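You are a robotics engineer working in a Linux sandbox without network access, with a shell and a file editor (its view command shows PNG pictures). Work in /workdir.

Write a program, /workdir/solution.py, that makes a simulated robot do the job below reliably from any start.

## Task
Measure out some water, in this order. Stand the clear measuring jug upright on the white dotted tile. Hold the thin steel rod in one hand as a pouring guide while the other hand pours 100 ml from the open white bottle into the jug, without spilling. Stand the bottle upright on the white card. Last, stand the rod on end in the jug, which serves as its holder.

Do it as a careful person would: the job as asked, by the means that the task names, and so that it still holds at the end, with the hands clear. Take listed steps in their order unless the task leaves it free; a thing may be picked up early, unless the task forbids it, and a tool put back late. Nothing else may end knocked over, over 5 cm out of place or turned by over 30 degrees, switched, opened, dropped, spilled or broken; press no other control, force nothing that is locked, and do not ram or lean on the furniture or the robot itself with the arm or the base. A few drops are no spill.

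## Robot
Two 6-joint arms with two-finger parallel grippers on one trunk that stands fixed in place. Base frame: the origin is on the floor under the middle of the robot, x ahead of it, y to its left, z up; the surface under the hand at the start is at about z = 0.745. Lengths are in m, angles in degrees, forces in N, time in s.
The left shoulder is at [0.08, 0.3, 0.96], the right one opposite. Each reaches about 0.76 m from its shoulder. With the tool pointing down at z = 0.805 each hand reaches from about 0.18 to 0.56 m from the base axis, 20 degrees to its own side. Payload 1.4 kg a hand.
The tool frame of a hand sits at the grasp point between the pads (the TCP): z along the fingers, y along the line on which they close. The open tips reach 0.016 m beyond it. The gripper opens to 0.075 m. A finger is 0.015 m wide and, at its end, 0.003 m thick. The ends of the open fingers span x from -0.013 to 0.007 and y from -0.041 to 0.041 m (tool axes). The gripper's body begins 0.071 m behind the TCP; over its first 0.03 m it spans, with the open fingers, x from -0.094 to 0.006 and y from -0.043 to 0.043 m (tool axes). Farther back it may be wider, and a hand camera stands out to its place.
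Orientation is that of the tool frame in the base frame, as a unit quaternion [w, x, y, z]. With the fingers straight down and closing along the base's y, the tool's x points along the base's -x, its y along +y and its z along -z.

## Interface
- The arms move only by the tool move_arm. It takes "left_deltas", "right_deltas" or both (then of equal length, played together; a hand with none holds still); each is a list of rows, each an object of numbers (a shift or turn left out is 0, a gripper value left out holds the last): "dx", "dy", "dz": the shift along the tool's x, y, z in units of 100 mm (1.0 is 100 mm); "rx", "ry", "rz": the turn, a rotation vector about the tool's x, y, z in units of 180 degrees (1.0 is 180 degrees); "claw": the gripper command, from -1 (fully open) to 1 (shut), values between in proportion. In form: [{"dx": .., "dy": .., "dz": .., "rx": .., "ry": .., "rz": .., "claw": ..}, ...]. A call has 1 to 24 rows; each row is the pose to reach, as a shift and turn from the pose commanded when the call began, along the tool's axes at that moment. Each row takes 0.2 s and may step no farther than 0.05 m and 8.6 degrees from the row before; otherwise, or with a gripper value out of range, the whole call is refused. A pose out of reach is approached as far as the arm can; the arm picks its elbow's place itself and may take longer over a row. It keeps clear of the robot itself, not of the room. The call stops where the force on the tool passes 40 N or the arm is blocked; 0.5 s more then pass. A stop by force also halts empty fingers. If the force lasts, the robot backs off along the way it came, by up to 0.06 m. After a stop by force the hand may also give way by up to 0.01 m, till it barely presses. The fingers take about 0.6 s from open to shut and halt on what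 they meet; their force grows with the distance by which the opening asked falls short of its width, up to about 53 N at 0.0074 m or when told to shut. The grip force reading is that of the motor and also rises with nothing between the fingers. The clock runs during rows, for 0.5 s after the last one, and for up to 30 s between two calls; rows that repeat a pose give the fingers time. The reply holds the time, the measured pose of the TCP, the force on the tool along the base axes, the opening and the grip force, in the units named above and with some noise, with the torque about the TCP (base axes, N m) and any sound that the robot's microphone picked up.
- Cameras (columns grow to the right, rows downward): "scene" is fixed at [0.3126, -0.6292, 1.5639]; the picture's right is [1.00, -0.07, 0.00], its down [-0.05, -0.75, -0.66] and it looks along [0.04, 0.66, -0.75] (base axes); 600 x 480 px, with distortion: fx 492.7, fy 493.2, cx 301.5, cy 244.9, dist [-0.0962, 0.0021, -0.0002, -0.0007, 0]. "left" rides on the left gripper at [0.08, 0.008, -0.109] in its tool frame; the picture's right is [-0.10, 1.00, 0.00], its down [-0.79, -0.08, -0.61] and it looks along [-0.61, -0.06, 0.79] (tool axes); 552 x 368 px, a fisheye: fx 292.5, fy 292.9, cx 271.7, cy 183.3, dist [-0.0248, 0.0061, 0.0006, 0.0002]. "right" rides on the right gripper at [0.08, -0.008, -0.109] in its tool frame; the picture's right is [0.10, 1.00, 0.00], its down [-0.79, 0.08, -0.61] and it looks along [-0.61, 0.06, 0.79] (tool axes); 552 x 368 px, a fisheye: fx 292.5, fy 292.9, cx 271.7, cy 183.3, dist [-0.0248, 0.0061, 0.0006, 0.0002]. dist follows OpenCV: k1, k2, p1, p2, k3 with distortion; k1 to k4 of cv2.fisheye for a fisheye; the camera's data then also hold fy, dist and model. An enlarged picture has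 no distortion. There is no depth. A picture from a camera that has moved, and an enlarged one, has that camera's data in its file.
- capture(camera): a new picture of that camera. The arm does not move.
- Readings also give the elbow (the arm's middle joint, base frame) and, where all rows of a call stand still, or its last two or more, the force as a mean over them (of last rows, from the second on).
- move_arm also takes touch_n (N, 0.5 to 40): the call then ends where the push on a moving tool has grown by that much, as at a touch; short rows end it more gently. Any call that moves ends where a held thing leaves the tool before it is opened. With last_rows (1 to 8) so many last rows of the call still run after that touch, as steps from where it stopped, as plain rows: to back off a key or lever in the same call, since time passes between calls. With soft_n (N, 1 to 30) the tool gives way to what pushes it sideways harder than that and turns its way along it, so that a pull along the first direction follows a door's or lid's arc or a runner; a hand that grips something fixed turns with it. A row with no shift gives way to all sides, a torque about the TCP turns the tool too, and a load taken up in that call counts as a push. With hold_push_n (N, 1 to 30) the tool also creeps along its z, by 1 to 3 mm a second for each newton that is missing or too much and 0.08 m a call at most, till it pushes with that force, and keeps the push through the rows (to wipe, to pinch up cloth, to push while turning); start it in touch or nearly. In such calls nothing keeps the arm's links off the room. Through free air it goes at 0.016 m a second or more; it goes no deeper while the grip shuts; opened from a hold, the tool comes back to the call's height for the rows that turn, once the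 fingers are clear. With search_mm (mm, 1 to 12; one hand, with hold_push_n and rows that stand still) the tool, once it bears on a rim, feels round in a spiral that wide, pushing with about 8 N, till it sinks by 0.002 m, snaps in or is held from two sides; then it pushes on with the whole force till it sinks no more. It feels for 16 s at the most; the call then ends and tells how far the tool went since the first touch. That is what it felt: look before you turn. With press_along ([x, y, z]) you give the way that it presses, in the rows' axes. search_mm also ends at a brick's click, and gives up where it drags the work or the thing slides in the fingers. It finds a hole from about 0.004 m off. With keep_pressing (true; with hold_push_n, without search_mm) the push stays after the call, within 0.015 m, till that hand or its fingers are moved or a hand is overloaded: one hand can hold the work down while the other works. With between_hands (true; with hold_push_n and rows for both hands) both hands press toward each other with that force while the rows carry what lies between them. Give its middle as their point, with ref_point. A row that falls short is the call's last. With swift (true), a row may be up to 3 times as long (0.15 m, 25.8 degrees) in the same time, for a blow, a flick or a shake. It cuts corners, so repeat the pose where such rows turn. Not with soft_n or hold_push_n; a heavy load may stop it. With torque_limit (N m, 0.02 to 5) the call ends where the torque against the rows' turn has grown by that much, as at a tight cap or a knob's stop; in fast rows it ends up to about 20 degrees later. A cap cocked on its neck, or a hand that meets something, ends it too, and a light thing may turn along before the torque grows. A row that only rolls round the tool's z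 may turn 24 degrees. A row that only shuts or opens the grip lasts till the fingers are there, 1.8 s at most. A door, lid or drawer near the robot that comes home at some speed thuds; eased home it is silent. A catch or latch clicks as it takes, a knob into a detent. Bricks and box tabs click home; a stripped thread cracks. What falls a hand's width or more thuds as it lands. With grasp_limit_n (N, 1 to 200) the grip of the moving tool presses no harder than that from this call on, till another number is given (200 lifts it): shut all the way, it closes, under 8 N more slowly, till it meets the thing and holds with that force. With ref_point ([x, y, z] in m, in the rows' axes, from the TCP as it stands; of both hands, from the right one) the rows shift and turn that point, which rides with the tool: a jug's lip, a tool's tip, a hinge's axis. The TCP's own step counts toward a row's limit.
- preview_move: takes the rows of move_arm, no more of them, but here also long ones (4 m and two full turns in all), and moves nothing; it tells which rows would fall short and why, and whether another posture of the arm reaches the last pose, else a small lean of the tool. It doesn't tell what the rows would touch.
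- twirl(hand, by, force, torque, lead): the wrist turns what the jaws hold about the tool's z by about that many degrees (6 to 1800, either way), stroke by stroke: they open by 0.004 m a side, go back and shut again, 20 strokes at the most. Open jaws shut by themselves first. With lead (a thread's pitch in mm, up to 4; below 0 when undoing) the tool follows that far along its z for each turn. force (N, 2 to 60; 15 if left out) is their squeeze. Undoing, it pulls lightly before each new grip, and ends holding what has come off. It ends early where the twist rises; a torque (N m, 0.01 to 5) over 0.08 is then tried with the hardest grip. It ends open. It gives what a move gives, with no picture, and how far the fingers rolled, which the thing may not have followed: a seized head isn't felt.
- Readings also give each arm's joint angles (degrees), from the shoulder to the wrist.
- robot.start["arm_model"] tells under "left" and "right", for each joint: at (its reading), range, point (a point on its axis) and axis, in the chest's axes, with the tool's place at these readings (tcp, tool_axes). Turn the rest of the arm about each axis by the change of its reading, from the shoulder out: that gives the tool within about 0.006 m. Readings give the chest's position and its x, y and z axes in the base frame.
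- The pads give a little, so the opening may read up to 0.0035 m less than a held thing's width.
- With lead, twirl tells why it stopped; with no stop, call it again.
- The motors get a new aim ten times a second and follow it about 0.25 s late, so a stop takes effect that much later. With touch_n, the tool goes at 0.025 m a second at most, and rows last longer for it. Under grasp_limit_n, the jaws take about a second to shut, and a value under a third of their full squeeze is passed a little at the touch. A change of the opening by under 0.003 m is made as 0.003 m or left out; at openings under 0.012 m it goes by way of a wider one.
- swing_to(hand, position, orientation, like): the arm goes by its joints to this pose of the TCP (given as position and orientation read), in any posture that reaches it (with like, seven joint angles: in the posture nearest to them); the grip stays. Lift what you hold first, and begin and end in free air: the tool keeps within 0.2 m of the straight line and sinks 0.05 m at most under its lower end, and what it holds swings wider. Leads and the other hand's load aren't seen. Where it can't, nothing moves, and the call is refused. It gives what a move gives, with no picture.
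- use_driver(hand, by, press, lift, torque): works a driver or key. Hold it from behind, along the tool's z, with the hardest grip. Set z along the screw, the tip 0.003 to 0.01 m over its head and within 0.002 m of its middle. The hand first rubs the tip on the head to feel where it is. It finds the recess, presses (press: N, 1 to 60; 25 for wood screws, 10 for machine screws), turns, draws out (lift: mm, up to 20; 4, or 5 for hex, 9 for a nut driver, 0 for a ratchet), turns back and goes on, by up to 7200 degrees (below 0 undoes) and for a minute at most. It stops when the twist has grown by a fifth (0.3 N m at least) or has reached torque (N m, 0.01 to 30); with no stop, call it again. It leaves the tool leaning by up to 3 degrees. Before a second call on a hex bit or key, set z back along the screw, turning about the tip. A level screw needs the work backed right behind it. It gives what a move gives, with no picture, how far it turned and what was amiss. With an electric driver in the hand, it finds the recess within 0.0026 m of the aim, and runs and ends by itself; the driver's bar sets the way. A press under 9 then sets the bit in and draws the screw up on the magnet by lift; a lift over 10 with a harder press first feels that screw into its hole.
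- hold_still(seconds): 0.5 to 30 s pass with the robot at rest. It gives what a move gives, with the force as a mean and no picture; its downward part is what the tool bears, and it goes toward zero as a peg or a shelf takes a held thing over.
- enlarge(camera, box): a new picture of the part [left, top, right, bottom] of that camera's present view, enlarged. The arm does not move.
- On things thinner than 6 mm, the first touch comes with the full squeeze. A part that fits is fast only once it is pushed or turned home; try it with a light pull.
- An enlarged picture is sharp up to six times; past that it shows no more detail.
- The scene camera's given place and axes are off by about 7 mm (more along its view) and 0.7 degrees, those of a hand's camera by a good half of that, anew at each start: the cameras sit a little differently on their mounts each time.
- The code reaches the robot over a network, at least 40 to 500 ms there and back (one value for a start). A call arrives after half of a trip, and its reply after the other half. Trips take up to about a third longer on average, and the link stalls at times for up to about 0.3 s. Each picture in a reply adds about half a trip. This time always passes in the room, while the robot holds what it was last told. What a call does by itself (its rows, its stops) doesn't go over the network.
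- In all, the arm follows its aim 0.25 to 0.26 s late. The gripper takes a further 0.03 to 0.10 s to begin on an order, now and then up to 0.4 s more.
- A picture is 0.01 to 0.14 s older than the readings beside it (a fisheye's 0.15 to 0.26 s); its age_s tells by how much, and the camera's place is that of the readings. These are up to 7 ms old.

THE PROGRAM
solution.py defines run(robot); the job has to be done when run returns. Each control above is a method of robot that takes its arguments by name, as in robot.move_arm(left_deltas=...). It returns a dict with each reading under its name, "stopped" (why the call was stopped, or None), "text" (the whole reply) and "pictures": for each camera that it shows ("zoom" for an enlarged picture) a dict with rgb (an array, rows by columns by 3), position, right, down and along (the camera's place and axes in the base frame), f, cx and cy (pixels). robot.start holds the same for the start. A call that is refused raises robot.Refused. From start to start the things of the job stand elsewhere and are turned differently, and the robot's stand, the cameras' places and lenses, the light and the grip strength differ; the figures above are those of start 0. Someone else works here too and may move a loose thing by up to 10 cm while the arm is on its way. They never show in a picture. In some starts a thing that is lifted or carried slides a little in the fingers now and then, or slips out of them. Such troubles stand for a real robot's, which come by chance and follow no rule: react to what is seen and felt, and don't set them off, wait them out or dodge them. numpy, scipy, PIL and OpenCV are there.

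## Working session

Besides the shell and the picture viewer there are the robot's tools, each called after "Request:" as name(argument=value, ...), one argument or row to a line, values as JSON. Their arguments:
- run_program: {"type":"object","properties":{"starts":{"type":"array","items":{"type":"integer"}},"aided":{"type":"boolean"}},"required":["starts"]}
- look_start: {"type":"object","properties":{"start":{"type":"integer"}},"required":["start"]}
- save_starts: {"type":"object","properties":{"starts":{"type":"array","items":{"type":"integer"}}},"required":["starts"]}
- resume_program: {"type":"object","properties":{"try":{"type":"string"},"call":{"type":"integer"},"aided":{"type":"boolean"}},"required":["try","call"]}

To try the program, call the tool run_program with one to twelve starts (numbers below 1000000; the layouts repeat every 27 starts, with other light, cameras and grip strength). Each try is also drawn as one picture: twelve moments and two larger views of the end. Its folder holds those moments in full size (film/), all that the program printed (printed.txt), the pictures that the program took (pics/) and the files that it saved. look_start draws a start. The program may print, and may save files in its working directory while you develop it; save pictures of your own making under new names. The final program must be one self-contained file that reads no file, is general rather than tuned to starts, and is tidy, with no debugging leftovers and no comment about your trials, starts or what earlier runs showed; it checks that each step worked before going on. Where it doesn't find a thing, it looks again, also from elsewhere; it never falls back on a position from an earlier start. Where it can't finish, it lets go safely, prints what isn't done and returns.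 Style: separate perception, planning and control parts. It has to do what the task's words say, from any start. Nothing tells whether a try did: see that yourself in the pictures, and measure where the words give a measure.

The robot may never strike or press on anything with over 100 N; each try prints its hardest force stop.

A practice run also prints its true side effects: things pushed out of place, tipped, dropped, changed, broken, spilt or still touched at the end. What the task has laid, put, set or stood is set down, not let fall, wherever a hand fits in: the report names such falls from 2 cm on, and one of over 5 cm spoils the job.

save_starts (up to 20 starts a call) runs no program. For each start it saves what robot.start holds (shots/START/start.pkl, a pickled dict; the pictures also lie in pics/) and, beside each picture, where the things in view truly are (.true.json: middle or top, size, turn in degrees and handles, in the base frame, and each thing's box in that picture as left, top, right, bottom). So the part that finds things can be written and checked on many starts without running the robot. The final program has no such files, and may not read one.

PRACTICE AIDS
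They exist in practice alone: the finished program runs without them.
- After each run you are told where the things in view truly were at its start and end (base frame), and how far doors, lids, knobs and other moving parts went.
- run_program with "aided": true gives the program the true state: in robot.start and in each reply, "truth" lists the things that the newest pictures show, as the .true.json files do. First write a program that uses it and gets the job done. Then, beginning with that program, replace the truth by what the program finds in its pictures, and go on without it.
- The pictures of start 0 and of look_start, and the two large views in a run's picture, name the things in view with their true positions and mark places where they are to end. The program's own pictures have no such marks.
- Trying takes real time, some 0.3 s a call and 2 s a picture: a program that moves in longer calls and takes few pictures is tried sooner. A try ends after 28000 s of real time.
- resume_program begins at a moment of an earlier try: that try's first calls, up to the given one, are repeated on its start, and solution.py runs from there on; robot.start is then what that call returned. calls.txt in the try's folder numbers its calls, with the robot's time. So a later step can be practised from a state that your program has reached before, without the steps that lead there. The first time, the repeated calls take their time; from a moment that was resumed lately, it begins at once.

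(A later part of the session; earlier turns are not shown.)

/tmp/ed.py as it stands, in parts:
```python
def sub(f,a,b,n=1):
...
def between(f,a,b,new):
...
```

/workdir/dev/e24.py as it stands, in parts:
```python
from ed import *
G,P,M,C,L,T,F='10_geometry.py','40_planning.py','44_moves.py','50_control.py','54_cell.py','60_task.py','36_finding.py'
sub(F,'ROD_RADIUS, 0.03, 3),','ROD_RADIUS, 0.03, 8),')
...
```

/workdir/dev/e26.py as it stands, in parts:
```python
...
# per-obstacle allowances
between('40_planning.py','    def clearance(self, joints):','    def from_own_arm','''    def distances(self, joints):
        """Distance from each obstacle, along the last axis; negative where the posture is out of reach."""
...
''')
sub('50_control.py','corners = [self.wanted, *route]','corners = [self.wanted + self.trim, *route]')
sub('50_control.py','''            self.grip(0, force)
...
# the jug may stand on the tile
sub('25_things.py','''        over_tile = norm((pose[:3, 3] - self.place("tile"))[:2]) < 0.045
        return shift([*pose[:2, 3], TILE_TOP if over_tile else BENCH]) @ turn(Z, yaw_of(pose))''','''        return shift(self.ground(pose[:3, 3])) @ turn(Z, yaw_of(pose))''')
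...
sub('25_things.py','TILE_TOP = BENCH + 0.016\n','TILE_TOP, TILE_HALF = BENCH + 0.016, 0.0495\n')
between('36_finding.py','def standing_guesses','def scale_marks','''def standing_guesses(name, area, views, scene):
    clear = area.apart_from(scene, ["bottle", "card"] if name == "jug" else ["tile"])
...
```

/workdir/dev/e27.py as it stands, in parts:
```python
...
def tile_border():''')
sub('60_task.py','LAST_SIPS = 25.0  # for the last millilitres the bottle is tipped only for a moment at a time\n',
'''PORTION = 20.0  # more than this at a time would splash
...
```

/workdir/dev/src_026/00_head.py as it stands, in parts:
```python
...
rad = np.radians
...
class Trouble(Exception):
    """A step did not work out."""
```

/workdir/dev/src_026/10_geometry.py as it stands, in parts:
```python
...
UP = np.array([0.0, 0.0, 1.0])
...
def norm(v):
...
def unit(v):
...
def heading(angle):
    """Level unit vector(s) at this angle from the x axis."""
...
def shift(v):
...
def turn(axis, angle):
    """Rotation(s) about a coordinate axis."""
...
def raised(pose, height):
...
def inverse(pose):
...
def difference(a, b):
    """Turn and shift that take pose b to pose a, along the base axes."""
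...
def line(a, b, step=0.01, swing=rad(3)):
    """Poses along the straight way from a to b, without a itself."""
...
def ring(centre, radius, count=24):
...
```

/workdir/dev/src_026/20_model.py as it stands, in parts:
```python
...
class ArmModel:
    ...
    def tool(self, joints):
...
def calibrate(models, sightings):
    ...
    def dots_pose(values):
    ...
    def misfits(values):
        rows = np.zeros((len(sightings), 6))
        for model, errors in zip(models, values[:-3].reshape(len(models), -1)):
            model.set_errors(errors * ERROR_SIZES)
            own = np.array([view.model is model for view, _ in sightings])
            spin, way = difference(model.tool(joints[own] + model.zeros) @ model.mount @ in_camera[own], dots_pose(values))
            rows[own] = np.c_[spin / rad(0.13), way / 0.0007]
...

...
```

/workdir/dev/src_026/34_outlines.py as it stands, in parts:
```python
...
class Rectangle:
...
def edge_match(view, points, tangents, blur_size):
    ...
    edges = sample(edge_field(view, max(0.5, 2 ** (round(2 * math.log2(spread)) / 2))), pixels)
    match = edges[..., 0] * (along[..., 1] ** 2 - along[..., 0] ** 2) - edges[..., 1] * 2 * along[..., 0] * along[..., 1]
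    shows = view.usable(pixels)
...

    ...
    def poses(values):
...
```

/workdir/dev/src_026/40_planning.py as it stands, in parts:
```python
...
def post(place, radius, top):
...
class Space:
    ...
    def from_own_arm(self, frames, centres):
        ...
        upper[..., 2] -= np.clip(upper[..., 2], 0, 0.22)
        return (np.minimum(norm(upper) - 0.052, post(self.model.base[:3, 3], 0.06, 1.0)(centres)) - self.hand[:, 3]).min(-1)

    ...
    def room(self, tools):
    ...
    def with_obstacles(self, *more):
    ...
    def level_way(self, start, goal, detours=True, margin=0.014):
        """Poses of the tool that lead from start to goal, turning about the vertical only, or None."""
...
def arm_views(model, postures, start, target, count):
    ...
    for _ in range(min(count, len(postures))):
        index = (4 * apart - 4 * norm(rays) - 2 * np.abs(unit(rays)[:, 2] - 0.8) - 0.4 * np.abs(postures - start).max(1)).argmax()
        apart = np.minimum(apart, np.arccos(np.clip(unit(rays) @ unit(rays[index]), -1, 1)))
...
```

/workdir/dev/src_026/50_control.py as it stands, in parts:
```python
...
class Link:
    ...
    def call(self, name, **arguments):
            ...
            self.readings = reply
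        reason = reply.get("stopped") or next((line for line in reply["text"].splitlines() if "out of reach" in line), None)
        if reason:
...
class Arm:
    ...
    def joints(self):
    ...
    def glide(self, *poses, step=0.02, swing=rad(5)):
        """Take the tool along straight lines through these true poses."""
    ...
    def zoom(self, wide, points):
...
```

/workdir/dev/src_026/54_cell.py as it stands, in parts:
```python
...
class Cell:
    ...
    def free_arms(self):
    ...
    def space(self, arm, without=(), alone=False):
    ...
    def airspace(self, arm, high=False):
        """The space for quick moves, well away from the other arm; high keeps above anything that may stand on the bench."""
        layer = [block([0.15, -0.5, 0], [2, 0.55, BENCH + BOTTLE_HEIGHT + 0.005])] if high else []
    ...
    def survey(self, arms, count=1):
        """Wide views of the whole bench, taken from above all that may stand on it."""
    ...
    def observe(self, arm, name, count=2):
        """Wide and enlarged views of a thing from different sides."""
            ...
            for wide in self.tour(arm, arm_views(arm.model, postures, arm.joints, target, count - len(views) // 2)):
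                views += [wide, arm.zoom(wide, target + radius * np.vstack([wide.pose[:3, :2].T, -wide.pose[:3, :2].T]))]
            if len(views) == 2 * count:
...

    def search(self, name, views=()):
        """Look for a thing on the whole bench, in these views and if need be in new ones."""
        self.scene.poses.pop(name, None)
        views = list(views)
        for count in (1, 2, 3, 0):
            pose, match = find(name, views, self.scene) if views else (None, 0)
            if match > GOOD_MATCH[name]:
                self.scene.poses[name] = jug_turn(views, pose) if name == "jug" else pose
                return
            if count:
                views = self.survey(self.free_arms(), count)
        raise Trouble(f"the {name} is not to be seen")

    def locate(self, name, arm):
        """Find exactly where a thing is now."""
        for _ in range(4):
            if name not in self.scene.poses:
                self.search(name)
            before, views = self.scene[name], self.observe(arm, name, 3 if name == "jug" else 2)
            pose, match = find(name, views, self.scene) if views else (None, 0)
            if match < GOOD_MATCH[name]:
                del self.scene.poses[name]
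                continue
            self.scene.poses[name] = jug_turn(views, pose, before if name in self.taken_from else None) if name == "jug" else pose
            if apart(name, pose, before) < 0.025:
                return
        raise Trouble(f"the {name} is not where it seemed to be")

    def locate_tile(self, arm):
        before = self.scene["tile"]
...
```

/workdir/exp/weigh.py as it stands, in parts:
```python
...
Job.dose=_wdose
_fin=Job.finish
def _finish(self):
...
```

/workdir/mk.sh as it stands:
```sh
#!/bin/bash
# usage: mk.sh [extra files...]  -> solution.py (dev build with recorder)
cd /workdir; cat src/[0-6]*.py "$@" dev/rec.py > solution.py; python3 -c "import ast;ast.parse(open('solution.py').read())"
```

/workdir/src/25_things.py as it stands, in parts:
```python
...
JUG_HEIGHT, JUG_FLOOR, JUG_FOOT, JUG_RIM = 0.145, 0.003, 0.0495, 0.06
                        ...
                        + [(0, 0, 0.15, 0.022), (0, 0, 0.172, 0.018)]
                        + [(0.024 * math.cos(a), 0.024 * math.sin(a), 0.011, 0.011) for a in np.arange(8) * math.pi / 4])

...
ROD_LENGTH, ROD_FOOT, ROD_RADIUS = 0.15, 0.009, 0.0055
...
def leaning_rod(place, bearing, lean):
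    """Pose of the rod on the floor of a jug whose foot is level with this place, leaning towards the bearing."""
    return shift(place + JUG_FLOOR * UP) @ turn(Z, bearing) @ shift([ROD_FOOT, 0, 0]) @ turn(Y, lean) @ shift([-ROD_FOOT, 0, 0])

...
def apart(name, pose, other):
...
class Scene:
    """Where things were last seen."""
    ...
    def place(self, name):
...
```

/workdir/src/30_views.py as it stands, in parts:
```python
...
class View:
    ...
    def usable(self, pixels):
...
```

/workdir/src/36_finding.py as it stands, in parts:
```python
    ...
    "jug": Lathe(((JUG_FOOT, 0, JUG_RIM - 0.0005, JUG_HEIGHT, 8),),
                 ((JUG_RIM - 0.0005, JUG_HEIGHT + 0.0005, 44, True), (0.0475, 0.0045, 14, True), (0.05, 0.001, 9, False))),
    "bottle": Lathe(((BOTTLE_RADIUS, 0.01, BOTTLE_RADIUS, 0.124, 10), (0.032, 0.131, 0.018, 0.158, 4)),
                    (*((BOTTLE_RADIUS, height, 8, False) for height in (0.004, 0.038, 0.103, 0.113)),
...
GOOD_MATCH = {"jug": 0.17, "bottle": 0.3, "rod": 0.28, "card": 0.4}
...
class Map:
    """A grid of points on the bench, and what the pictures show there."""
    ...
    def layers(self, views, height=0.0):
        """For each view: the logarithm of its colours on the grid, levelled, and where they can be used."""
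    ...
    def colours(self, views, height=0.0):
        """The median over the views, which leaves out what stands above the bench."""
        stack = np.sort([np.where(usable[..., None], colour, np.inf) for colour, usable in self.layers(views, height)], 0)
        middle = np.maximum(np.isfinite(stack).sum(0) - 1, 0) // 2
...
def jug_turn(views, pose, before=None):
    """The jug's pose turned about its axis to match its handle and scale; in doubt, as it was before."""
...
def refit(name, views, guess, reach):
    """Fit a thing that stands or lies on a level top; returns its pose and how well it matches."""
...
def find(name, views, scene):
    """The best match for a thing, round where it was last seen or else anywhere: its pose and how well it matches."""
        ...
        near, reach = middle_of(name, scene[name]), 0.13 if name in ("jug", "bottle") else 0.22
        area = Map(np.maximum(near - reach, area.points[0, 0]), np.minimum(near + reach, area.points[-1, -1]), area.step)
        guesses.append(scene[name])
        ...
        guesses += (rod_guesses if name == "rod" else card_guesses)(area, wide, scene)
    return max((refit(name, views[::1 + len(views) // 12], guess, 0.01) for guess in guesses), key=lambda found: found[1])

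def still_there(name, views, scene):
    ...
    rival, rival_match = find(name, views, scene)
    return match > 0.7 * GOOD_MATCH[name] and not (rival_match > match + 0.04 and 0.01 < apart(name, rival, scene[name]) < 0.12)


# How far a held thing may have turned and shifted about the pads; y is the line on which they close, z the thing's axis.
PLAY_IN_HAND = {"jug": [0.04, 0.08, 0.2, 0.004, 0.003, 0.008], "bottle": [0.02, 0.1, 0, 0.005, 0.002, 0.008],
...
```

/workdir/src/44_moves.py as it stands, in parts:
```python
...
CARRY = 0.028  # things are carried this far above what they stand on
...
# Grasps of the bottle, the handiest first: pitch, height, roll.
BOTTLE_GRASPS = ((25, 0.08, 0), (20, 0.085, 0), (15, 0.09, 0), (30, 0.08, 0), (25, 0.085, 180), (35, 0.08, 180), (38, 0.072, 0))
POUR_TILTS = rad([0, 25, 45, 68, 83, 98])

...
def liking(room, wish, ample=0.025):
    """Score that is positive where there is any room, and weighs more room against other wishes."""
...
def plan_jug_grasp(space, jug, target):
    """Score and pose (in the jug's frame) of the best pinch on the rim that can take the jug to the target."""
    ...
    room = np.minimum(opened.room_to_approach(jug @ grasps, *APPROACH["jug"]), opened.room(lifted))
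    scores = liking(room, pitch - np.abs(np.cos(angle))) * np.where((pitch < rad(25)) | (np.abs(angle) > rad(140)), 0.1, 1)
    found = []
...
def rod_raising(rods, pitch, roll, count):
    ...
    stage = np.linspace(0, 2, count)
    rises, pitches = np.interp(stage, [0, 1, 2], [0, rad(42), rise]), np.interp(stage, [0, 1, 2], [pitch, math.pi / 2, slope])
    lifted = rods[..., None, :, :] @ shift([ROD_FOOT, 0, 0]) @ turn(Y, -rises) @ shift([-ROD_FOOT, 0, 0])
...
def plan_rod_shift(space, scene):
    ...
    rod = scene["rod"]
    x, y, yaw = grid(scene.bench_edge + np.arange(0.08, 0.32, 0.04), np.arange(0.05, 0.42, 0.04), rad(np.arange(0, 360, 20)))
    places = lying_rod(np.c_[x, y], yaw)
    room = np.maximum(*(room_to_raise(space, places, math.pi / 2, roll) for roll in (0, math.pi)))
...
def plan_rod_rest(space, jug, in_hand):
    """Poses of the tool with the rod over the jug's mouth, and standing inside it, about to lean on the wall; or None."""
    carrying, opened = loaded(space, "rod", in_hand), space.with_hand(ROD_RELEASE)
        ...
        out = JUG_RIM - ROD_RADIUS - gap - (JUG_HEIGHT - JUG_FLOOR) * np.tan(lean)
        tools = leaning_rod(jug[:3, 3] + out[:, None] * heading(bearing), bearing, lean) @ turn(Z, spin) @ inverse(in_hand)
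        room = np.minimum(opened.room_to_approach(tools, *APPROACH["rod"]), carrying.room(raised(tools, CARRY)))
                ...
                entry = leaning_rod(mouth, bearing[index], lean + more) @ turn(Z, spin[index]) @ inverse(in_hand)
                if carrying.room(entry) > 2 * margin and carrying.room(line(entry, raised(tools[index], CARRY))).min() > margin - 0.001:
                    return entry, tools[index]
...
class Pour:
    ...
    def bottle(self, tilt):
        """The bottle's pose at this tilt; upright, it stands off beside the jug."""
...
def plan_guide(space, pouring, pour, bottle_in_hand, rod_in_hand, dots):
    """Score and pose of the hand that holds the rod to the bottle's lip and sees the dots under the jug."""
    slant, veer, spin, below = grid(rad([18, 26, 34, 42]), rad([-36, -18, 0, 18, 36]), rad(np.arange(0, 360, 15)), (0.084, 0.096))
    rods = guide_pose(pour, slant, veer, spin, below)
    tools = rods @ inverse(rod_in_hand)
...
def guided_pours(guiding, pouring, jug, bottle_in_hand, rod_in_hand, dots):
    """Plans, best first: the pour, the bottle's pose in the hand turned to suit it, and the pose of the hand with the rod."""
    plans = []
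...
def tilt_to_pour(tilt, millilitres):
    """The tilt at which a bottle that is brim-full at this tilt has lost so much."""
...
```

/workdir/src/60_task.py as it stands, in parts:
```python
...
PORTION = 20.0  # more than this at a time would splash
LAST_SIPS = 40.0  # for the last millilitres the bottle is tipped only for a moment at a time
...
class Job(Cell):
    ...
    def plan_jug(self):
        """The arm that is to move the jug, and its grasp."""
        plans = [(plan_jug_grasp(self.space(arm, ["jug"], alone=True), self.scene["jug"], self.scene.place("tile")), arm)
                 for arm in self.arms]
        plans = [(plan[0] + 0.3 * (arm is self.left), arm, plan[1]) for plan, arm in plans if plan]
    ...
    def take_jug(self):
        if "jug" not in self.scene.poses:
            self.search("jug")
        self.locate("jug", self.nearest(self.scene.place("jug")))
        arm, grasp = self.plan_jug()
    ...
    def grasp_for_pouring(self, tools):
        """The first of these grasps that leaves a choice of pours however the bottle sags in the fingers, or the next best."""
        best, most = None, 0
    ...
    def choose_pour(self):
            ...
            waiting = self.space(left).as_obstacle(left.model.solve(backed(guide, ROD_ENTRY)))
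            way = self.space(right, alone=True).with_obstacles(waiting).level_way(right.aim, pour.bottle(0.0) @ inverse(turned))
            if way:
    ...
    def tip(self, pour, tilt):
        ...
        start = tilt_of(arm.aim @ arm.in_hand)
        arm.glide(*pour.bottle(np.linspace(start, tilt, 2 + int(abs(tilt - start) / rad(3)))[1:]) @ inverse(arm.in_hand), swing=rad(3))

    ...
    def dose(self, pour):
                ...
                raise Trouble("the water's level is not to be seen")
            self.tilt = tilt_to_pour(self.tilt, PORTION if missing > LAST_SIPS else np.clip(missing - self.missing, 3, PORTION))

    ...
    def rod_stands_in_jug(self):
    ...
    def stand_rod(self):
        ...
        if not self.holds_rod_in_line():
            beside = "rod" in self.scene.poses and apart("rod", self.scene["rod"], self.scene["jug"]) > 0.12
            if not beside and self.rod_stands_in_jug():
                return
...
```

```bash
cd /workdir/dev; python - <<'E'
from ed import *
between('54_cell.py','    def search(self, name','    def locate_tile','''    def search(self, name, views=()):
        """Look for a thing on the whole bench, in these views and if need be in new ones."""
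        rest = Scene(self.scene.bench_edge, {other: pose for other, pose in self.scene.poses.items() if other != name})
        for count in (1, 2, 3, 0):
            pose, match = find(name, views, rest) if views else (None, 0)
            if match > GOOD_MATCH[name]:
                self.scene.poses[name] = jug_turn(views, pose) if name == "jug" else pose
                return
            if count:
                views = self.survey(self.free_arms(), count)
        raise Trouble(f"the {name} is not to be seen")

    def locate(self, name, arm):
        """Find exactly where a thing is now."""
        for _ in range(4):
            before, views = self.scene[name], self.observe(arm, name, 3 if name == "jug" else 2)
            pose, match = find(name, views, self.scene) if views else (None, 0)
            if match < GOOD_MATCH[name]:
                self.search(name)
                continue
            if name == "jug":
                pose = jug_turn(views, pose, before if name in self.taken_from else None)
            self.scene.poses[name] = pose
            if apart(name, pose, before) < 0.025:
                return
        raise Trouble(f"the {name} is not where it seemed to be")

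''')
sub('60_task.py','''        if "jug" not in self.scene.poses:
            self.search("jug")
''','')
sub('60_task.py','''            beside = "rod" in self.scene.poses and apart("rod", self.scene["rod"], self.scene["jug"]) > 0.12
            if not beside and self.rod_stands_in_jug():''','''            if apart("rod", self.scene["rod"], self.scene["jug"]) < 0.12 and self.rod_stands_in_jug():''')
sub('20_model.py','''            spin, way = difference(model.tool(joints[own] + model.zeros) @ model.mount @ in_camera[own], dots_pose(values))''','''            cameras = model.tool(joints[own] + model.zeros) @ model.mount
            spin, way = difference(cameras @ in_camera[own], dots_pose(values))''')
sub('25_things.py','''[(0.024 * math.cos(a), 0.024 * math.sin(a), 0.011, 0.011) for a in np.arange(8) * math.pi / 4]''','''[(*point, 0.011) for point in ring([0, 0, 0.011], 0.024, 8)]''')
sub('25_things.py','''    return shift(place + JUG_FLOOR * UP) @ turn(Z, bearing) @ shift([ROD_FOOT, 0, 0]) @ turn(Y, lean) @ shift([-ROD_FOOT, 0, 0])''','''    tipped = shift([ROD_FOOT, 0, 0]) @ turn(Y, lean) @ shift([-ROD_FOOT, 0, 0])
    return shift(place + JUG_FLOOR * UP) @ turn(Z, bearing) @ tipped''')
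sub('34_outlines.py','''    match = edges[..., 0] * (along[..., 1] ** 2 - along[..., 0] ** 2) - edges[..., 1] * 2 * along[..., 0] * along[..., 1]''','''    right, down = along[..., 0], along[..., 1]
    match = edges[..., 0] * (down ** 2 - right ** 2) - edges[..., 1] * 2 * right * down''')
sub('36_finding.py','''44, True), (0.0475, 0.0045, 14, True), (0.05''','''44, True), (0.0475, 0.0045, 14, True),
                  (0.05''')
sub('36_finding.py','''        stack = np.sort([np.where(usable[..., None], colour, np.inf) for colour, usable in self.layers(views, height)], 0)''','''        layers = [np.where(usable[..., None], colour, np.inf) for colour, usable in self.layers(views, height)]
        stack = np.sort(layers, 0)''')
sub('36_finding.py','''        area = Map(np.maximum(near - reach, area.points[0, 0]), np.minimum(near + reach, area.points[-1, -1]), area.step)''','''        low, high = np.maximum(near - reach, area.points[0, 0]), np.minimum(near + reach, area.points[-1, -1])
        area = Map(low, high, area.step)''')
sub('36_finding.py','''    return max((refit(name, views[::1 + len(views) // 12], guess, 0.01) for guess in guesses), key=lambda found: found[1])''','''    fits = [refit(name, views[::1 + len(views) // 12], guess, 0.01) for guess in guesses]
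    return max(fits, key=lambda found: found[1])''')
sub('36_finding.py','''    return match > 0.7 * GOOD_MATCH[name] and not (rival_match > match + 0.04 and 0.01 < apart(name, rival, scene[name]) < 0.12)''','''    outdone = rival_match > match + 0.04 and 0.01 < apart(name, rival, scene[name]) < 0.12
    return match > 0.7 * GOOD_MATCH[name] and not outdone''')
sub('36_finding.py','''; y is the line on which they close, z the thing's axis.''','''; they close along y, and z is the thing's axis.''')
sub('40_planning.py','''        return (np.minimum(norm(upper) - 0.052, post(self.model.base[:3, 3], 0.06, 1.0)(centres)) - self.hand[:, 3]).min(-1)''','''        shoulder = post(self.model.base[:3, 3], 0.06, 1.0)
        return (np.minimum(norm(upper) - 0.052, shoulder(centres)) - self.hand[:, 3]).min(-1)''')
sub('40_planning.py','''        index = (4 * apart - 4 * norm(rays) - 2 * np.abs(unit(rays)[:, 2] - 0.8) - 0.4 * np.abs(postures - start).max(1)).argmax()''','''        effort = np.abs(postures - start).max(1)
        index = (4 * apart - 4 * norm(rays) - 2 * np.abs(unit(rays)[:, 2] - 0.8) - 0.4 * effort).argmax()''')
sub('44_moves.py','''(30, 0.08, 0), (25, 0.085, 180)''','''(30, 0.08, 0),
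                 (25, 0.085, 180)''')
sub('44_moves.py','''    scores = liking(room, pitch - np.abs(np.cos(angle))) * np.where((pitch < rad(25)) | (np.abs(angle) > rad(140)), 0.1, 1)''','''    last_resort = (pitch < rad(25)) | (np.abs(angle) > rad(140))
    scores = liking(room, pitch - np.abs(np.cos(angle))) * np.where(last_resort, 0.1, 1)''')
sub('44_moves.py','''    rises, pitches = np.interp(stage, [0, 1, 2], [0, rad(42), rise]), np.interp(stage, [0, 1, 2], [pitch, math.pi / 2, slope])''','''    rises = np.interp(stage, [0, 1, 2], [0, rad(42), rise])
    pitches = np.interp(stage, [0, 1, 2], [pitch, math.pi / 2, slope])''')
sub('44_moves.py','''np.arange(0.05, 0.42, 0.04), rad(np.arange(0, 360, 20)))''','''np.arange(0.05, 0.42, 0.04),
                     rad(np.arange(0, 360, 20)))''')
sub('44_moves.py','''"""Poses of the tool with the rod over the jug's mouth, and standing inside it, about to lean on the wall; or None."""''','''"""Poses of the tool with the rod over the jug, and standing inside it, about to lean on the wall; or None."""''')
sub('44_moves.py','''        tools = leaning_rod(jug[:3, 3] + out[:, None] * heading(bearing), bearing, lean) @ turn(Z, spin) @ inverse(in_hand)''','''        rods = leaning_rod(jug[:3, 3] + out[:, None] * heading(bearing), bearing, lean)
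        tools = rods @ turn(Z, spin) @ inverse(in_hand)''')
sub('44_moves.py','''                if carrying.room(entry) > 2 * margin and carrying.room(line(entry, raised(tools[index], CARRY))).min() > margin - 0.001:''','''                way_in = line(entry, raised(tools[index], CARRY))
                if carrying.room(entry) > 2 * margin and carrying.room(way_in).min() > margin - 0.001:''')
sub('44_moves.py','''rad([-36, -18, 0, 18, 36]), rad(np.arange(0, 360, 15)), (0.084, 0.096))''','''rad([-36, -18, 0, 18, 36]),
                                    rad(np.arange(0, 360, 15)), (0.084, 0.096))''')
sub('44_moves.py','''the bottle's pose in the hand turned to suit it, and the pose of the hand with the rod."""''','''the bottle's pose in the hand turned to suit it, and the guiding hand's pose."""''')
sub('50_control.py','''        reason = reply.get("stopped") or next((line for line in reply["text"].splitlines() if "out of reach" in line), None)''','''        fell_short = [remark for remark in reply["text"].splitlines() if "out of reach" in remark]
        reason = reply.get("stopped") or " ".join(fell_short)''')
sub('54_cell.py','''well away from the other arm; high keeps above anything that may stand on the bench."""''','''well away from the other arm; high keeps above all that may be on the bench."""''')
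sub('54_cell.py','''                views += [wide, arm.zoom(wide, target + radius * np.vstack([wide.pose[:3, :2].T, -wide.pose[:3, :2].T]))]''','''                across = radius * wide.pose[:3, :2].T
                views += [wide, arm.zoom(wide, target + np.vstack([across, -across]))]''')
sub('60_task.py','''        plans = [(plan_jug_grasp(self.space(arm, ["jug"], alone=True), self.scene["jug"], self.scene.place("tile")), arm)
                 for arm in self.arms]''','''        jug, tile = self.scene["jug"], self.scene.place("tile")
        plans = [(plan_jug_grasp(self.space(arm, ["jug"], alone=True), jug, tile), arm) for arm in self.arms]''')
sub('60_task.py','''"""The first of these grasps that leaves a choice of pours however the bottle sags in the fingers, or the next best."""''','''"""The first of these grasps that leaves a choice of pours however the bottle sags, or the next best."""''')
sub('60_task.py','''            way = self.space(right, alone=True).with_obstacles(waiting).level_way(right.aim, pour.bottle(0.0) @ inverse(turned))''','''            space = self.space(right, alone=True).with_obstacles(waiting)
            way = space.level_way(right.aim, pour.bottle(0.0) @ inverse(turned))''')
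sub('60_task.py','''        arm.glide(*pour.bottle(np.linspace(start, tilt, 2 + int(abs(tilt - start) / rad(3)))[1:]) @ inverse(arm.in_hand), swing=rad(3))''','''        tilts = np.linspace(start, tilt, 2 + int(abs(tilt - start) / rad(3)))[1:]
        arm.glide(*pour.bottle(tilts) @ inverse(arm.in_hand), swing=rad(3))''')
sub('60_task.py','''            self.tilt = tilt_to_pour(self.tilt, PORTION if missing > LAST_SIPS else np.clip(missing - self.missing, 3, PORTION))''','''            gone = PORTION if missing > LAST_SIPS else np.clip(missing - self.missing, 3, PORTION)
            self.tilt = tilt_to_pour(self.tilt, gone)''')
E
python unused.py; sed -n 48,60p ../src/34_outlines.py; grep -n "def standing_guesses" -A22 ../src/36_finding.py; grep -n "def rod_guesses" -A24 ../src/36_finding.py | tail -14;  grep -n "def card_guesses" -A16 ../src/36_finding.py | tail -8
```

```text
unused ['_', '__getitem__', 'run']
lines 2500 longest 120 over 120: 0


def edge_match(view, points, tangents, blur_size):
    """For each row of points: the summed agreement with the picture's edges, and how many points show."""
    pixels = view.project(points)
    along = np.nan_to_num(unit(view.project(points + 0.001 * tangents) - pixels))
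    spread = blur_size * view.focal[0] / norm(points.reshape(-1, 3).mean(0) - view.eye)
    edges = sample(edge_field(view, max(0.5, 2 ** (round(2 * math.log2(spread)) / 2))), pixels)
    right, down = along[..., 0], along[..., 1]
    match = edges[..., 0] * (down ** 2 - right ** 2) - edges[..., 1] * 2 * right * down
    shows = view.usable(pixels)
    return (match * shows).sum(-1), shows.sum(-1)

129:def standing_guesses(name, area, views, scene):
130-    clear = area.apart_from(scene, ["bottle", "card"] if name == "jug" else ["tile"])
131-    places, scores = scene.ground(area.points), np.zeros(clear.shape)
132-    scores[clear] = outline_score(SHAPES[name], shift(places[clear]), views, 0.0025)
133-    return [shift(places[index]) for index in area.peaks(scores, 3 if name == "jug" else 2)]
134-
135-
136-def scale_marks(views, pose, yaws):
137-    """How much red print shows on the jug's wall towards each of the yaws."""
138-    angles, heights = np.meshgrid(yaws, np.arange(0.012, 0.128, 0.001))
139-    points = apply(pose, jug_radius(heights)[..., None] * heading(angles) + heights[..., None] * UP)
140-    total, count = 0.0, 0.5
141-    for view in views:
142-        colour = np.log(view.rgb.astype(np.float32) + 12)
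143-        red = blur(colour[..., 0] - colour[..., 1], 0.8)
144-        marks = np.clip(red - blur(red, 0.008 * view.focal[0] / norm(pose[:3, 3] - view.eye)) - 0.05, 0, 0.1)
145-        pixels = view.project(points)
146-        facing = (unit(view.eye - points) * (heading(angles) @ pose[:3, :3].T)).sum(-1)
147-        weight = view.usable(pixels) * np.clip(4 * facing, 0, 1)
148-        total, count = total + weight * sample(marks, pixels), count + weight
149-    return ndimage.gaussian_filter1d((total / count).mean(0), len(yaws) / 24, mode="wrap")
150-
151-
119-        edges *= (np.abs(apply(inverse(scene["card"]), area.points)[..., :2]) > CARD_HALF + 0.008).any(-1)
120-    scores = []
121-    for yaw in yaws:
122-        along = -(edges * np.exp(-2j * yaw)).real
123-        inner, outer = area.bar(yaw, ROD_LENGTH / 2, 0.007), area.bar(yaw, ROD_LENGTH / 2 + 0.03, 0.007)
124-        scores.append(area.mean(along, inner) - 0.8 * area.mean(along, outer - inner))
125-    scores = np.array(scores)
126-    return [lying_rod(area.points[i, j], yaws[scores[:, i, j].argmax()]) for i, j in area.peaks(scores.max(0), 3)]
127-
128-
129-def standing_guesses(name, area, views, scene):
130-    clear = area.apart_from(scene, ["bottle", "card"] if name == "jug" else ["tile"])
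131-    places, scores = scene.ground(area.points), np.zeros(clear.shape)
132-    scores[clear] = outline_score(SHAPES[name], shift(places[clear]), views, 0.0025)
105-            for i, j in area.peaks(scores.max(0), 2)]
106-
107-
108-def rod_guesses(area, views, scene):
109-    yaws = rad(np.arange(0, 180, 5))
110-    edges, weight = 0.0, 1.0
111-    for colour, usable in area.layers(views, 0.005):
112-        light = blur(colour.mean(2), 0.7)
```

```bash
cd /workdir; python - <<'E'
s=open('exp/weigh.py').read();open('exp/weigh.py','w').write("# ---- dev: emptying the jug at the end to learn the true amount\n"+s[s.index('_fin=Job.finish'):])
E
./mk.sh exp/weigh.py; rm -rf dev/src_028; cp -r src dev/src_028; cd dev; export OMP_NUM_THREADS=1 OPENBLAS_NUM_THREADS=1; (python plan4.py 0 1 2 3 4 5 6 7 8 9 10 11 12 13 > o1.txt & python plan4.py 14 15 16 17 18 19 20 21 22 23 24 25 26 > o2.txt; wait); cat o1.txt o2.txt | grep -c . ; grep FAIL o1.txt o2.txt
```

```text
27
```

Request:
run_program(
  starts=[162,164,165,168,171,175,179,180],
  aided=true,
)

```text
start 162: the program ran to its end; ended at 1426 s after 770 calls; force stops 0; side effects: jug tipped; spilled 34 ml or g; jug is still touched; something was spilt; picture: runs/028_start162/film.png
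truly, at the start (base frame, m): measuring jug middle [0.571, -0.065, 0.817], turned -155.0 degrees; calibration tile middle [0.317, -0.067, 0.753], turned 104.0 degrees; extension bar middle [0.356, 0.167, 0.754], turned 127.0 degrees; water bottle middle [0.391, -0.187, 0.839], turned 163.0 degrees; index card middle [0.517, -0.262, 0.746], turned -20.0 degrees; bottle cap middle [0.58, 0.27, 0.753], turned 0.0 degrees
truly, at the end (base frame, m): measuring jug middle [0.459, 0.956, 0.984], turned -11.0 degrees; calibration tile middle [0.317, -0.067, 0.753], turned 104.0 degrees; extension bar middle [0.355, 0.164, 0.754], turned 127.0 degrees; water bottle middle [0.396, -0.186, 0.839], turned -162.0 degrees; index card middle [0.517, -0.262, 0.746], turned -20.0 degrees; fire extinguisher middle [0.609, 1.149, 0.759], turned -90.0 degrees
truly, parts that move: right wall cupboard door turns from 0 (shut) to 108 (open) degrees: 0 at the start, 0 to 0 on the way, 0 at the end
Trouble in pouring the water along the rod: move_arm: right hand out of reach, approached as far as the arm can: row 4 (row 4: the arm would meet the other arm; short by 0.003 m and 2.0 degrees).
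Trouble in pouring the water along the rod: move_arm: right hand out of reach, approached as far as the arm can: row 3 (row 3: the arm would meet the other arm; short by 0.003 m and 2.0 degrees).
Trouble in pouring the water along the rod: move_arm: right hand out of reach, approached as far as the arm can: row 3 (row 3: the arm would meet the other arm; short by 0.003 m and 2.0 degrees).
Trouble in pouring the water along the rod: move_arm: right hand out of reach, approached as far as the arm can: row 4 (row 4: the arm would meet the other arm; short by 0.003 m and 1.0 degrees).
Trouble in pouring the water along the rod: move_arm: right hand out of reach, approached as far as the arm can: row 3 (row 3: the arm would meet the other arm; short by 0.003 m and 2.0 degrees).
Trouble in pouring the water along the rod: move_arm: right hand out of reach, approached as far as the arm can: row 14 (row 14: the arm would meet the other arm; short by 0.004 m and 2.0 degrees).
Trouble in pouring the water along the rod: move_arm: right hand out of reach, approached as far as the arm can: row 3 (row 3: the arm would meet the other arm; short by 0.003 m and 2.0 degrees).
Trouble in pouring the water along the rod: move_arm: right hand out of reach, approached as far as the arm can: row 3 (row 3: the arm would meet the other arm; short by 0.003 m and 1.0 degrees).
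Not done: pouring the water along the rod.
Not done: standing the bottle on the card.
Not done: standing the rod in the jug.
The jug holds about 26 ml.
TRUTH AT END [('measuring jug', [0.309, -0.061, 0.833], 134.0, 0), ('calibration tile', [0.317, -0.067, 0.753], 104.0, 0), ('extension bar', [0.355, 0.164, 0.754], 127.0, 0), ('water bottle', [0.396, -0.186, 0.839], -162.0, 0), ('index card', [0.517, -0.262, 0.746], -20.0, 0)]
emptied 120.48919954985111
real time 2346 cpu 178 calls 762 pictures 249 MB 520

start 164: the program ran to its end; ended at 967 s after 516 calls; force stops 0; side effects: jug tipped; extension bar on the floor; spilled 98 ml or g; jug is still touched; something was spilt; picture: runs/028_start164/film.png
truly, at the start (base frame, m): measuring jug middle [0.693, 0.128, 0.817], turned -102.0 degrees; calibration tile middle [0.419, -0.056, 0.753], turned -33.0 degrees; extension bar middle [0.493, 0.323, 0.754], turned 129.0 degrees; water bottle middle [0.37, -0.209, 0.839], turned -85.0 degrees; index card middle [0.63, -0.234, 0.746], turned 92.0 degrees; bottle cap middle [0.68, 0.32, 0.753], turned 0.0 degrees
truly, at the end (base frame, m): measuring jug middle [0.605, -0.262, 1.032], turned 58.0 degrees; calibration tile middle [0.419, -0.056, 0.753], turned -33.0 degrees; extension bar middle [-0.167, -0.248, 0.009], turned 164.0 degrees; water bottle middle [0.633, -0.234, 0.841], turned -64.0 degrees; index card middle [0.633, -0.233, 0.746], turned 92.0 degrees
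truly, parts that move: right wall cupboard door turns from 0 (shut) to 108 (open) degrees: 0 at the start, 0 to 0 on the way, 0 at the end
The jug holds about 99 ml.
TRUTH AT END [('measuring jug', [0.408, -0.058, 0.833], 176.0, 0), ('calibration tile', [0.419, -0.056, 0.753], -33.0, 0), ('extension bar', [0.39, -0.065, 0.84], -174.0, 79), ('water bottle', [0.633, -0.234, 0.841], -64.0, 0), ('index card', [0.633, -0.233, 0.746], 92.0, 0)]
emptied 115.13703259632264
real time 1683 cpu 103 calls 516 pictures 183 MB 492

start 165: the program ran to its end; ended at 966 s after 570 calls; force stops 0; side effects: jug tipped; spilled 98 ml or g; jug is still touched; extension bar is still touched; something was spilt; picture: runs/028_start165/film.png
truly, at the start (base frame, m): measuring jug middle [0.463, 0.044, 0.817], turned 127.0 degrees; calibration tile middle [0.258, -0.081, 0.753], turned 99.0 degrees; extension bar middle [0.26, 0.28, 0.754], turned 164.0 degrees; water bottle middle [0.389, -0.218, 0.839], turned 91.0 degrees; index card middle [0.533, -0.201, 0.746], turned -76.0 degrees; bottle cap middle [0.53, 0.32, 0.753], turned 0.0 degrees
truly, at the end (base frame, m): measuring jug middle [0.309, 1.019, 1.033], turned 117.0 degrees; calibration tile middle [0.258, -0.081, 0.753], turned 99.0 degrees; extension bar middle [0.339, 1.012, 1.026], turned -74.0 degrees; water bottle middle [0.535, -0.2, 0.841], turned 121.0 degrees; index card middle [0.533, -0.201, 0.746], turned -76.0 degrees; fire extinguisher middle [0.559, 1.199, 0.759], turned -90.0 degrees
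truly, parts that move: right wall cupboard door turns from 0 (shut) to 108 (open) degrees: 0 at the start, 0 to 0 on the way, 0 at the end
The jug holds about 99 ml.
TRUTH AT END [('measuring jug', [0.267, -0.073, 0.833], 52.0, 0), ('calibration tile', [0.258, -0.081, 0.753], 99.0, 0), ('extension bar', [0.225, -0.08, 0.84], 165.0, 78), ('water bottle', [0.535, -0.2, 0.841], 121.0, 0), ('index card', [0.533, -0.201, 0.746], -76.0, 0), ('bottle cap', [0.53, 0.32, 0.753], 0.0, 0)]
emptied 111.19751178469943
real time 1775 cpu 125 calls 570 pictures 202 MB 504

start 168: the program ran to its end; ended at 933 s after 534 calls; force stops 0; side effects: jug tipped; spilled 97 ml or g; jug is still touched; something was spilt; picture: runs/028_start168/film.png
truly, at the start (base frame, m): measuring jug middle [0.55, 0.135, 0.817], turned -111.0 degrees; calibration tile middle [0.452, -0.06, 0.753], turned 7.0 degrees; extension bar middle [0.41, 0.32, 0.754], turned 113.0 degrees; water bottle middle [0.436, -0.221, 0.839], turned 175.0 degrees; index card middle [0.642, -0.145, 0.746], turned 33.0 degrees; bottle cap middle [0.63, 0.32, 0.753], turned 0.0 degrees
truly, at the end (base frame, m): measuring jug middle [0.506, 0.473, 0.882], turned 120.0 degrees; calibration tile middle [0.452, -0.06, 0.753], turned 7.0 degrees; extension bar middle [0.416, 0.627, 0.752], turned 112.0 degrees; water bottle middle [0.643, -0.147, 0.841], turned -133.0 degrees; index card middle [0.642, -0.143, 0.746], turned 34.0 degrees; bottle cap middle [0.63, 0.32, 0.753], turned 0.0 degrees
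truly, parts that move: right wall cupboard door turns from 0 (shut) to 108 (open) degrees: 0 at the start, 0 to 0 on the way, 0 at the end
The jug holds about 101 ml.
TRUTH AT END [('measuring jug', [0.441, -0.062, 0.833], 176.0, 0), ('calibration tile', [0.452, -0.06, 0.753], 7.0, 0), ('extension bar', [0.422, -0.058, 0.84], 166.0, 79), ('water bottle', [0.643, -0.147, 0.841], -133.0, 0), ('index card', [0.642, -0.143, 0.746], 34.0, 0), ('bottle cap', [0.63, 0.32, 0.753], 0.0, 0)]
emptied 113.56373634056075
real time 1534 cpu 106 calls 534 pictures 190 MB 529

start 171: the program ran to its end; ended at 863 s after 507 calls; force stops 0; side effects: jug tipped; spilled 100 ml or g; jug is still touched; something was spilt; picture: runs/028_start171/film.png
truly, at the start (base frame, m): measuring jug middle [0.648, -0.09, 0.817], turned -78.0 degrees; calibration tile middle [0.36, -0.026, 0.753], turned 110.0 degrees; extension bar middle [0.478, 0.246, 0.754], turned -95.0 degrees; water bottle middle [0.362, -0.214, 0.839], turned 63.0 degrees; index card middle [0.514, -0.217, 0.746], turned 96.0 degrees; bottle cap middle [0.63, 0.27, 0.753], turned 0.0 degrees
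truly, at the end (base frame, m): measuring jug middle [0.547, 0.846, 0.941], turned 160.0 degrees; calibration tile middle [0.36, -0.026, 0.753], turned 110.0 degrees; extension bar middle [0.421, 0.73, 0.752], turned -129.0 degrees; water bottle middle [0.516, -0.217, 0.841], turned 96.0 degrees; index card middle [0.515, -0.214, 0.746], turned 96.0 degrees
truly, parts that move: right wall cupboard door turns from 0 (shut) to 108 (open) degrees: 0 at the start, 0 to 0 on the way, 0 at the end
The jug holds about 99 ml.
TRUTH AT END [('measuring jug', [0.343, -0.019, 0.833], 172.0, 0), ('calibration tile', [0.36, -0.026, 0.753], 110.0, 0), ('extension bar', [0.328, -0.032, 0.84], -167.0, 78), ('water bottle', [0.516, -0.217, 0.841], 96.0, 0), ('index card', [0.515, -0.214, 0.746], 96.0, 0), ('bottle cap', [0.63, 0.27, 0.753], 0.0, 0)]
emptied 110.38670152677399
real time 1631 cpu 106 calls 507 pictures 177 MB 506

start 175: the program ran to its end; ended at 1051 s after 570 calls; force stops 0; side effects: jug tipped; spilled 102 ml or g; jug is still touched; something was spilt; picture: runs/028_start175/film.png
truly, at the start (base frame, m): measuring jug middle [0.461, 0.157, 0.817], turned 95.0 degrees; calibration tile middle [0.392, -0.082, 0.753], turned -73.0 degrees; extension bar middle [0.34, 0.279, 0.754], turned -179.0 degrees; water bottle middle [0.377, -0.206, 0.839], turned 75.0 degrees; index card middle [0.578, -0.263, 0.746], turned 66.0 degrees; bottle cap middle [0.58, 0.27, 0.753], turned 0.0 degrees
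truly, at the end (base frame, m): measuring jug middle [0.572, 0.904, 1.006], turned -29.0 degrees; calibration tile middle [0.392, -0.082, 0.753], turned -73.0 degrees; extension bar middle [0.535, 0.81, 0.751], turned 170.0 degrees; water bottle middle [0.58, -0.265, 0.841], turned 106.0 degrees; index card middle [0.577, -0.261, 0.746], turned 66.0 degrees
truly, parts that move: right wall cupboard door turns from 0 (shut) to 108 (open) degrees: 0 at the start, 0 to 0 on the way, 0 at the end
Trouble in pouring the water along the rod: move_arm: stopped in row 4 (left hand): the held thing left the tool; the commanded pose is now the measured one.
Trouble in pouring the water along the rod: move_arm: stopped in row 7 (left hand): the held thing left the tool; the commanded pose is now the measured one.
Trouble in standing the rod in the jug: the rod has slid in the fingers.
Trouble in standing the rod in the jug: the rod has slid in the fingers.
The jug holds about 104 ml.
TRUTH AT END [('measuring jug', [0.392, -0.075, 0.833], 94.0, 0), ('calibration tile', [0.392, -0.082, 0.753], -73.0, 0), ('extension bar', [0.359, -0.084, 0.84], 163.0, 79), ('water bottle', [0.58, -0.265, 0.841], 106.0, 0), ('index card', [0.577, -0.261, 0.746], 66.0, 0), ('bottle cap', [0.58, 0.27, 0.753], 0.0, 0)]
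emptied 126.44341345197354
real time 1816 cpu 138 calls 568 pictures 203 MB 520

start 179: the program ran to its end; ended at 1244 s after 558 calls; force stops 0; side effects: jug was dropped, not set down; picture: runs/028_start179/film.png
truly, at the start (base frame, m): measuring jug middle [0.631, 0.007, 0.817], turned 166.0 degrees; calibration tile middle [0.418, -0.125, 0.753], turned -36.0 degrees; extension bar middle [0.422, 0.126, 0.754], turned 87.0 degrees; water bottle middle [0.381, -0.28, 0.84], turned -42.0 degrees; index card middle [0.555, -0.164, 0.746], turned 112.0 degrees; bottle cap middle [0.63, 0.27, 0.753], turned 0.0 degrees
truly, at the end (base frame, m): measuring jug middle [0.353, 0.006, 0.817], turned 170.0 degrees; calibration tile middle [0.418, -0.125, 0.753], turned -36.0 degrees; extension bar middle [0.367, 0.008, 0.814], turned 45.0 degrees; water bottle middle [0.559, -0.168, 0.841], turned 3.0 degrees; index card middle [0.555, -0.164, 0.746], turned 111.0 degrees
The jug holds about 98 ml.
TRUTH AT END [('measuring jug', [0.406, -0.124, 0.833], 162.0, 0), ('calibration tile', [0.418, -0.125, 0.753], -36.0, 0), ('extension bar', [0.4, -0.102, 0.84], 122.0, 79), ('water bottle', [0.559, -0.168, 0.841], 3.0, 0), ('index card', [0.555, -0.164, 0.746], 111.0, 0), ('bottle cap', [0.63, 0.27, 0.753], 0.0, 0)]
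weigh move_arm: stopped in row 6 (left hand): the held thing left the tool; the commanded pose is now the measured one
emptied 126.30050716411299
real time 1981 cpu 121 calls 557 pictures 200 MB 517

start 180: the program ran to its end; ended at 984 s after 520 calls; force stops 0; side effects: jug tipped; spilled 99 ml or g; jug is still touched; something was spilt; picture: runs/028_start180/film.png
truly, at the start (base frame, m): measuring jug middle [0.642, 0.103, 0.817], turned -83.0 degrees; calibration tile middle [0.446, 0.018, 0.753], turned -65.0 degrees; extension bar middle [0.369, 0.185, 0.754], turned -48.0 degrees; water bottle middle [0.372, -0.163, 0.839], turned 174.0 degrees; index card middle [0.585, -0.157, 0.746], turned 149.0 degrees; bottle cap middle [0.63, 0.37, 0.753], turned 0.0 degrees
truly, at the end (base frame, m): measuring jug middle [0.501, 0.946, 0.939], turned 157.0 degrees; calibration tile middle [0.446, 0.018, 0.753], turned -65.0 degrees; extension bar middle [0.502, 0.761, 0.754], turned -83.0 degrees; water bottle middle [0.586, -0.16, 0.841], turned -174.0 degrees; index card middle [0.586, -0.157, 0.746], turned 149.0 degrees
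truly, parts that move: right wall cupboard door turns from 0 (shut) to 108 (open) degrees: 0 at the start, 0 to 0 on the way, 0 at the end
The jug holds about 99 ml.
TRUTH AT END [('measuring jug', [0.456, 0.014, 0.833], -12.0, 0), ('calibration tile', [0.446, 0.018, 0.753], -65.0, 0), ('extension bar', [0.424, 0.047, 0.839], 124.0, 106), ('water bottle', [0.586, -0.16, 0.841], -174.0, 0), ('index card', [0.586, -0.157, 0.746], 149.0, 0), ('bottle cap', [0.63, 0.37, 0.753], 0.0, 0)]
emptied 112.70563644961972
real time 1815 cpu 119 calls 520 pictures 180 MB 500
```

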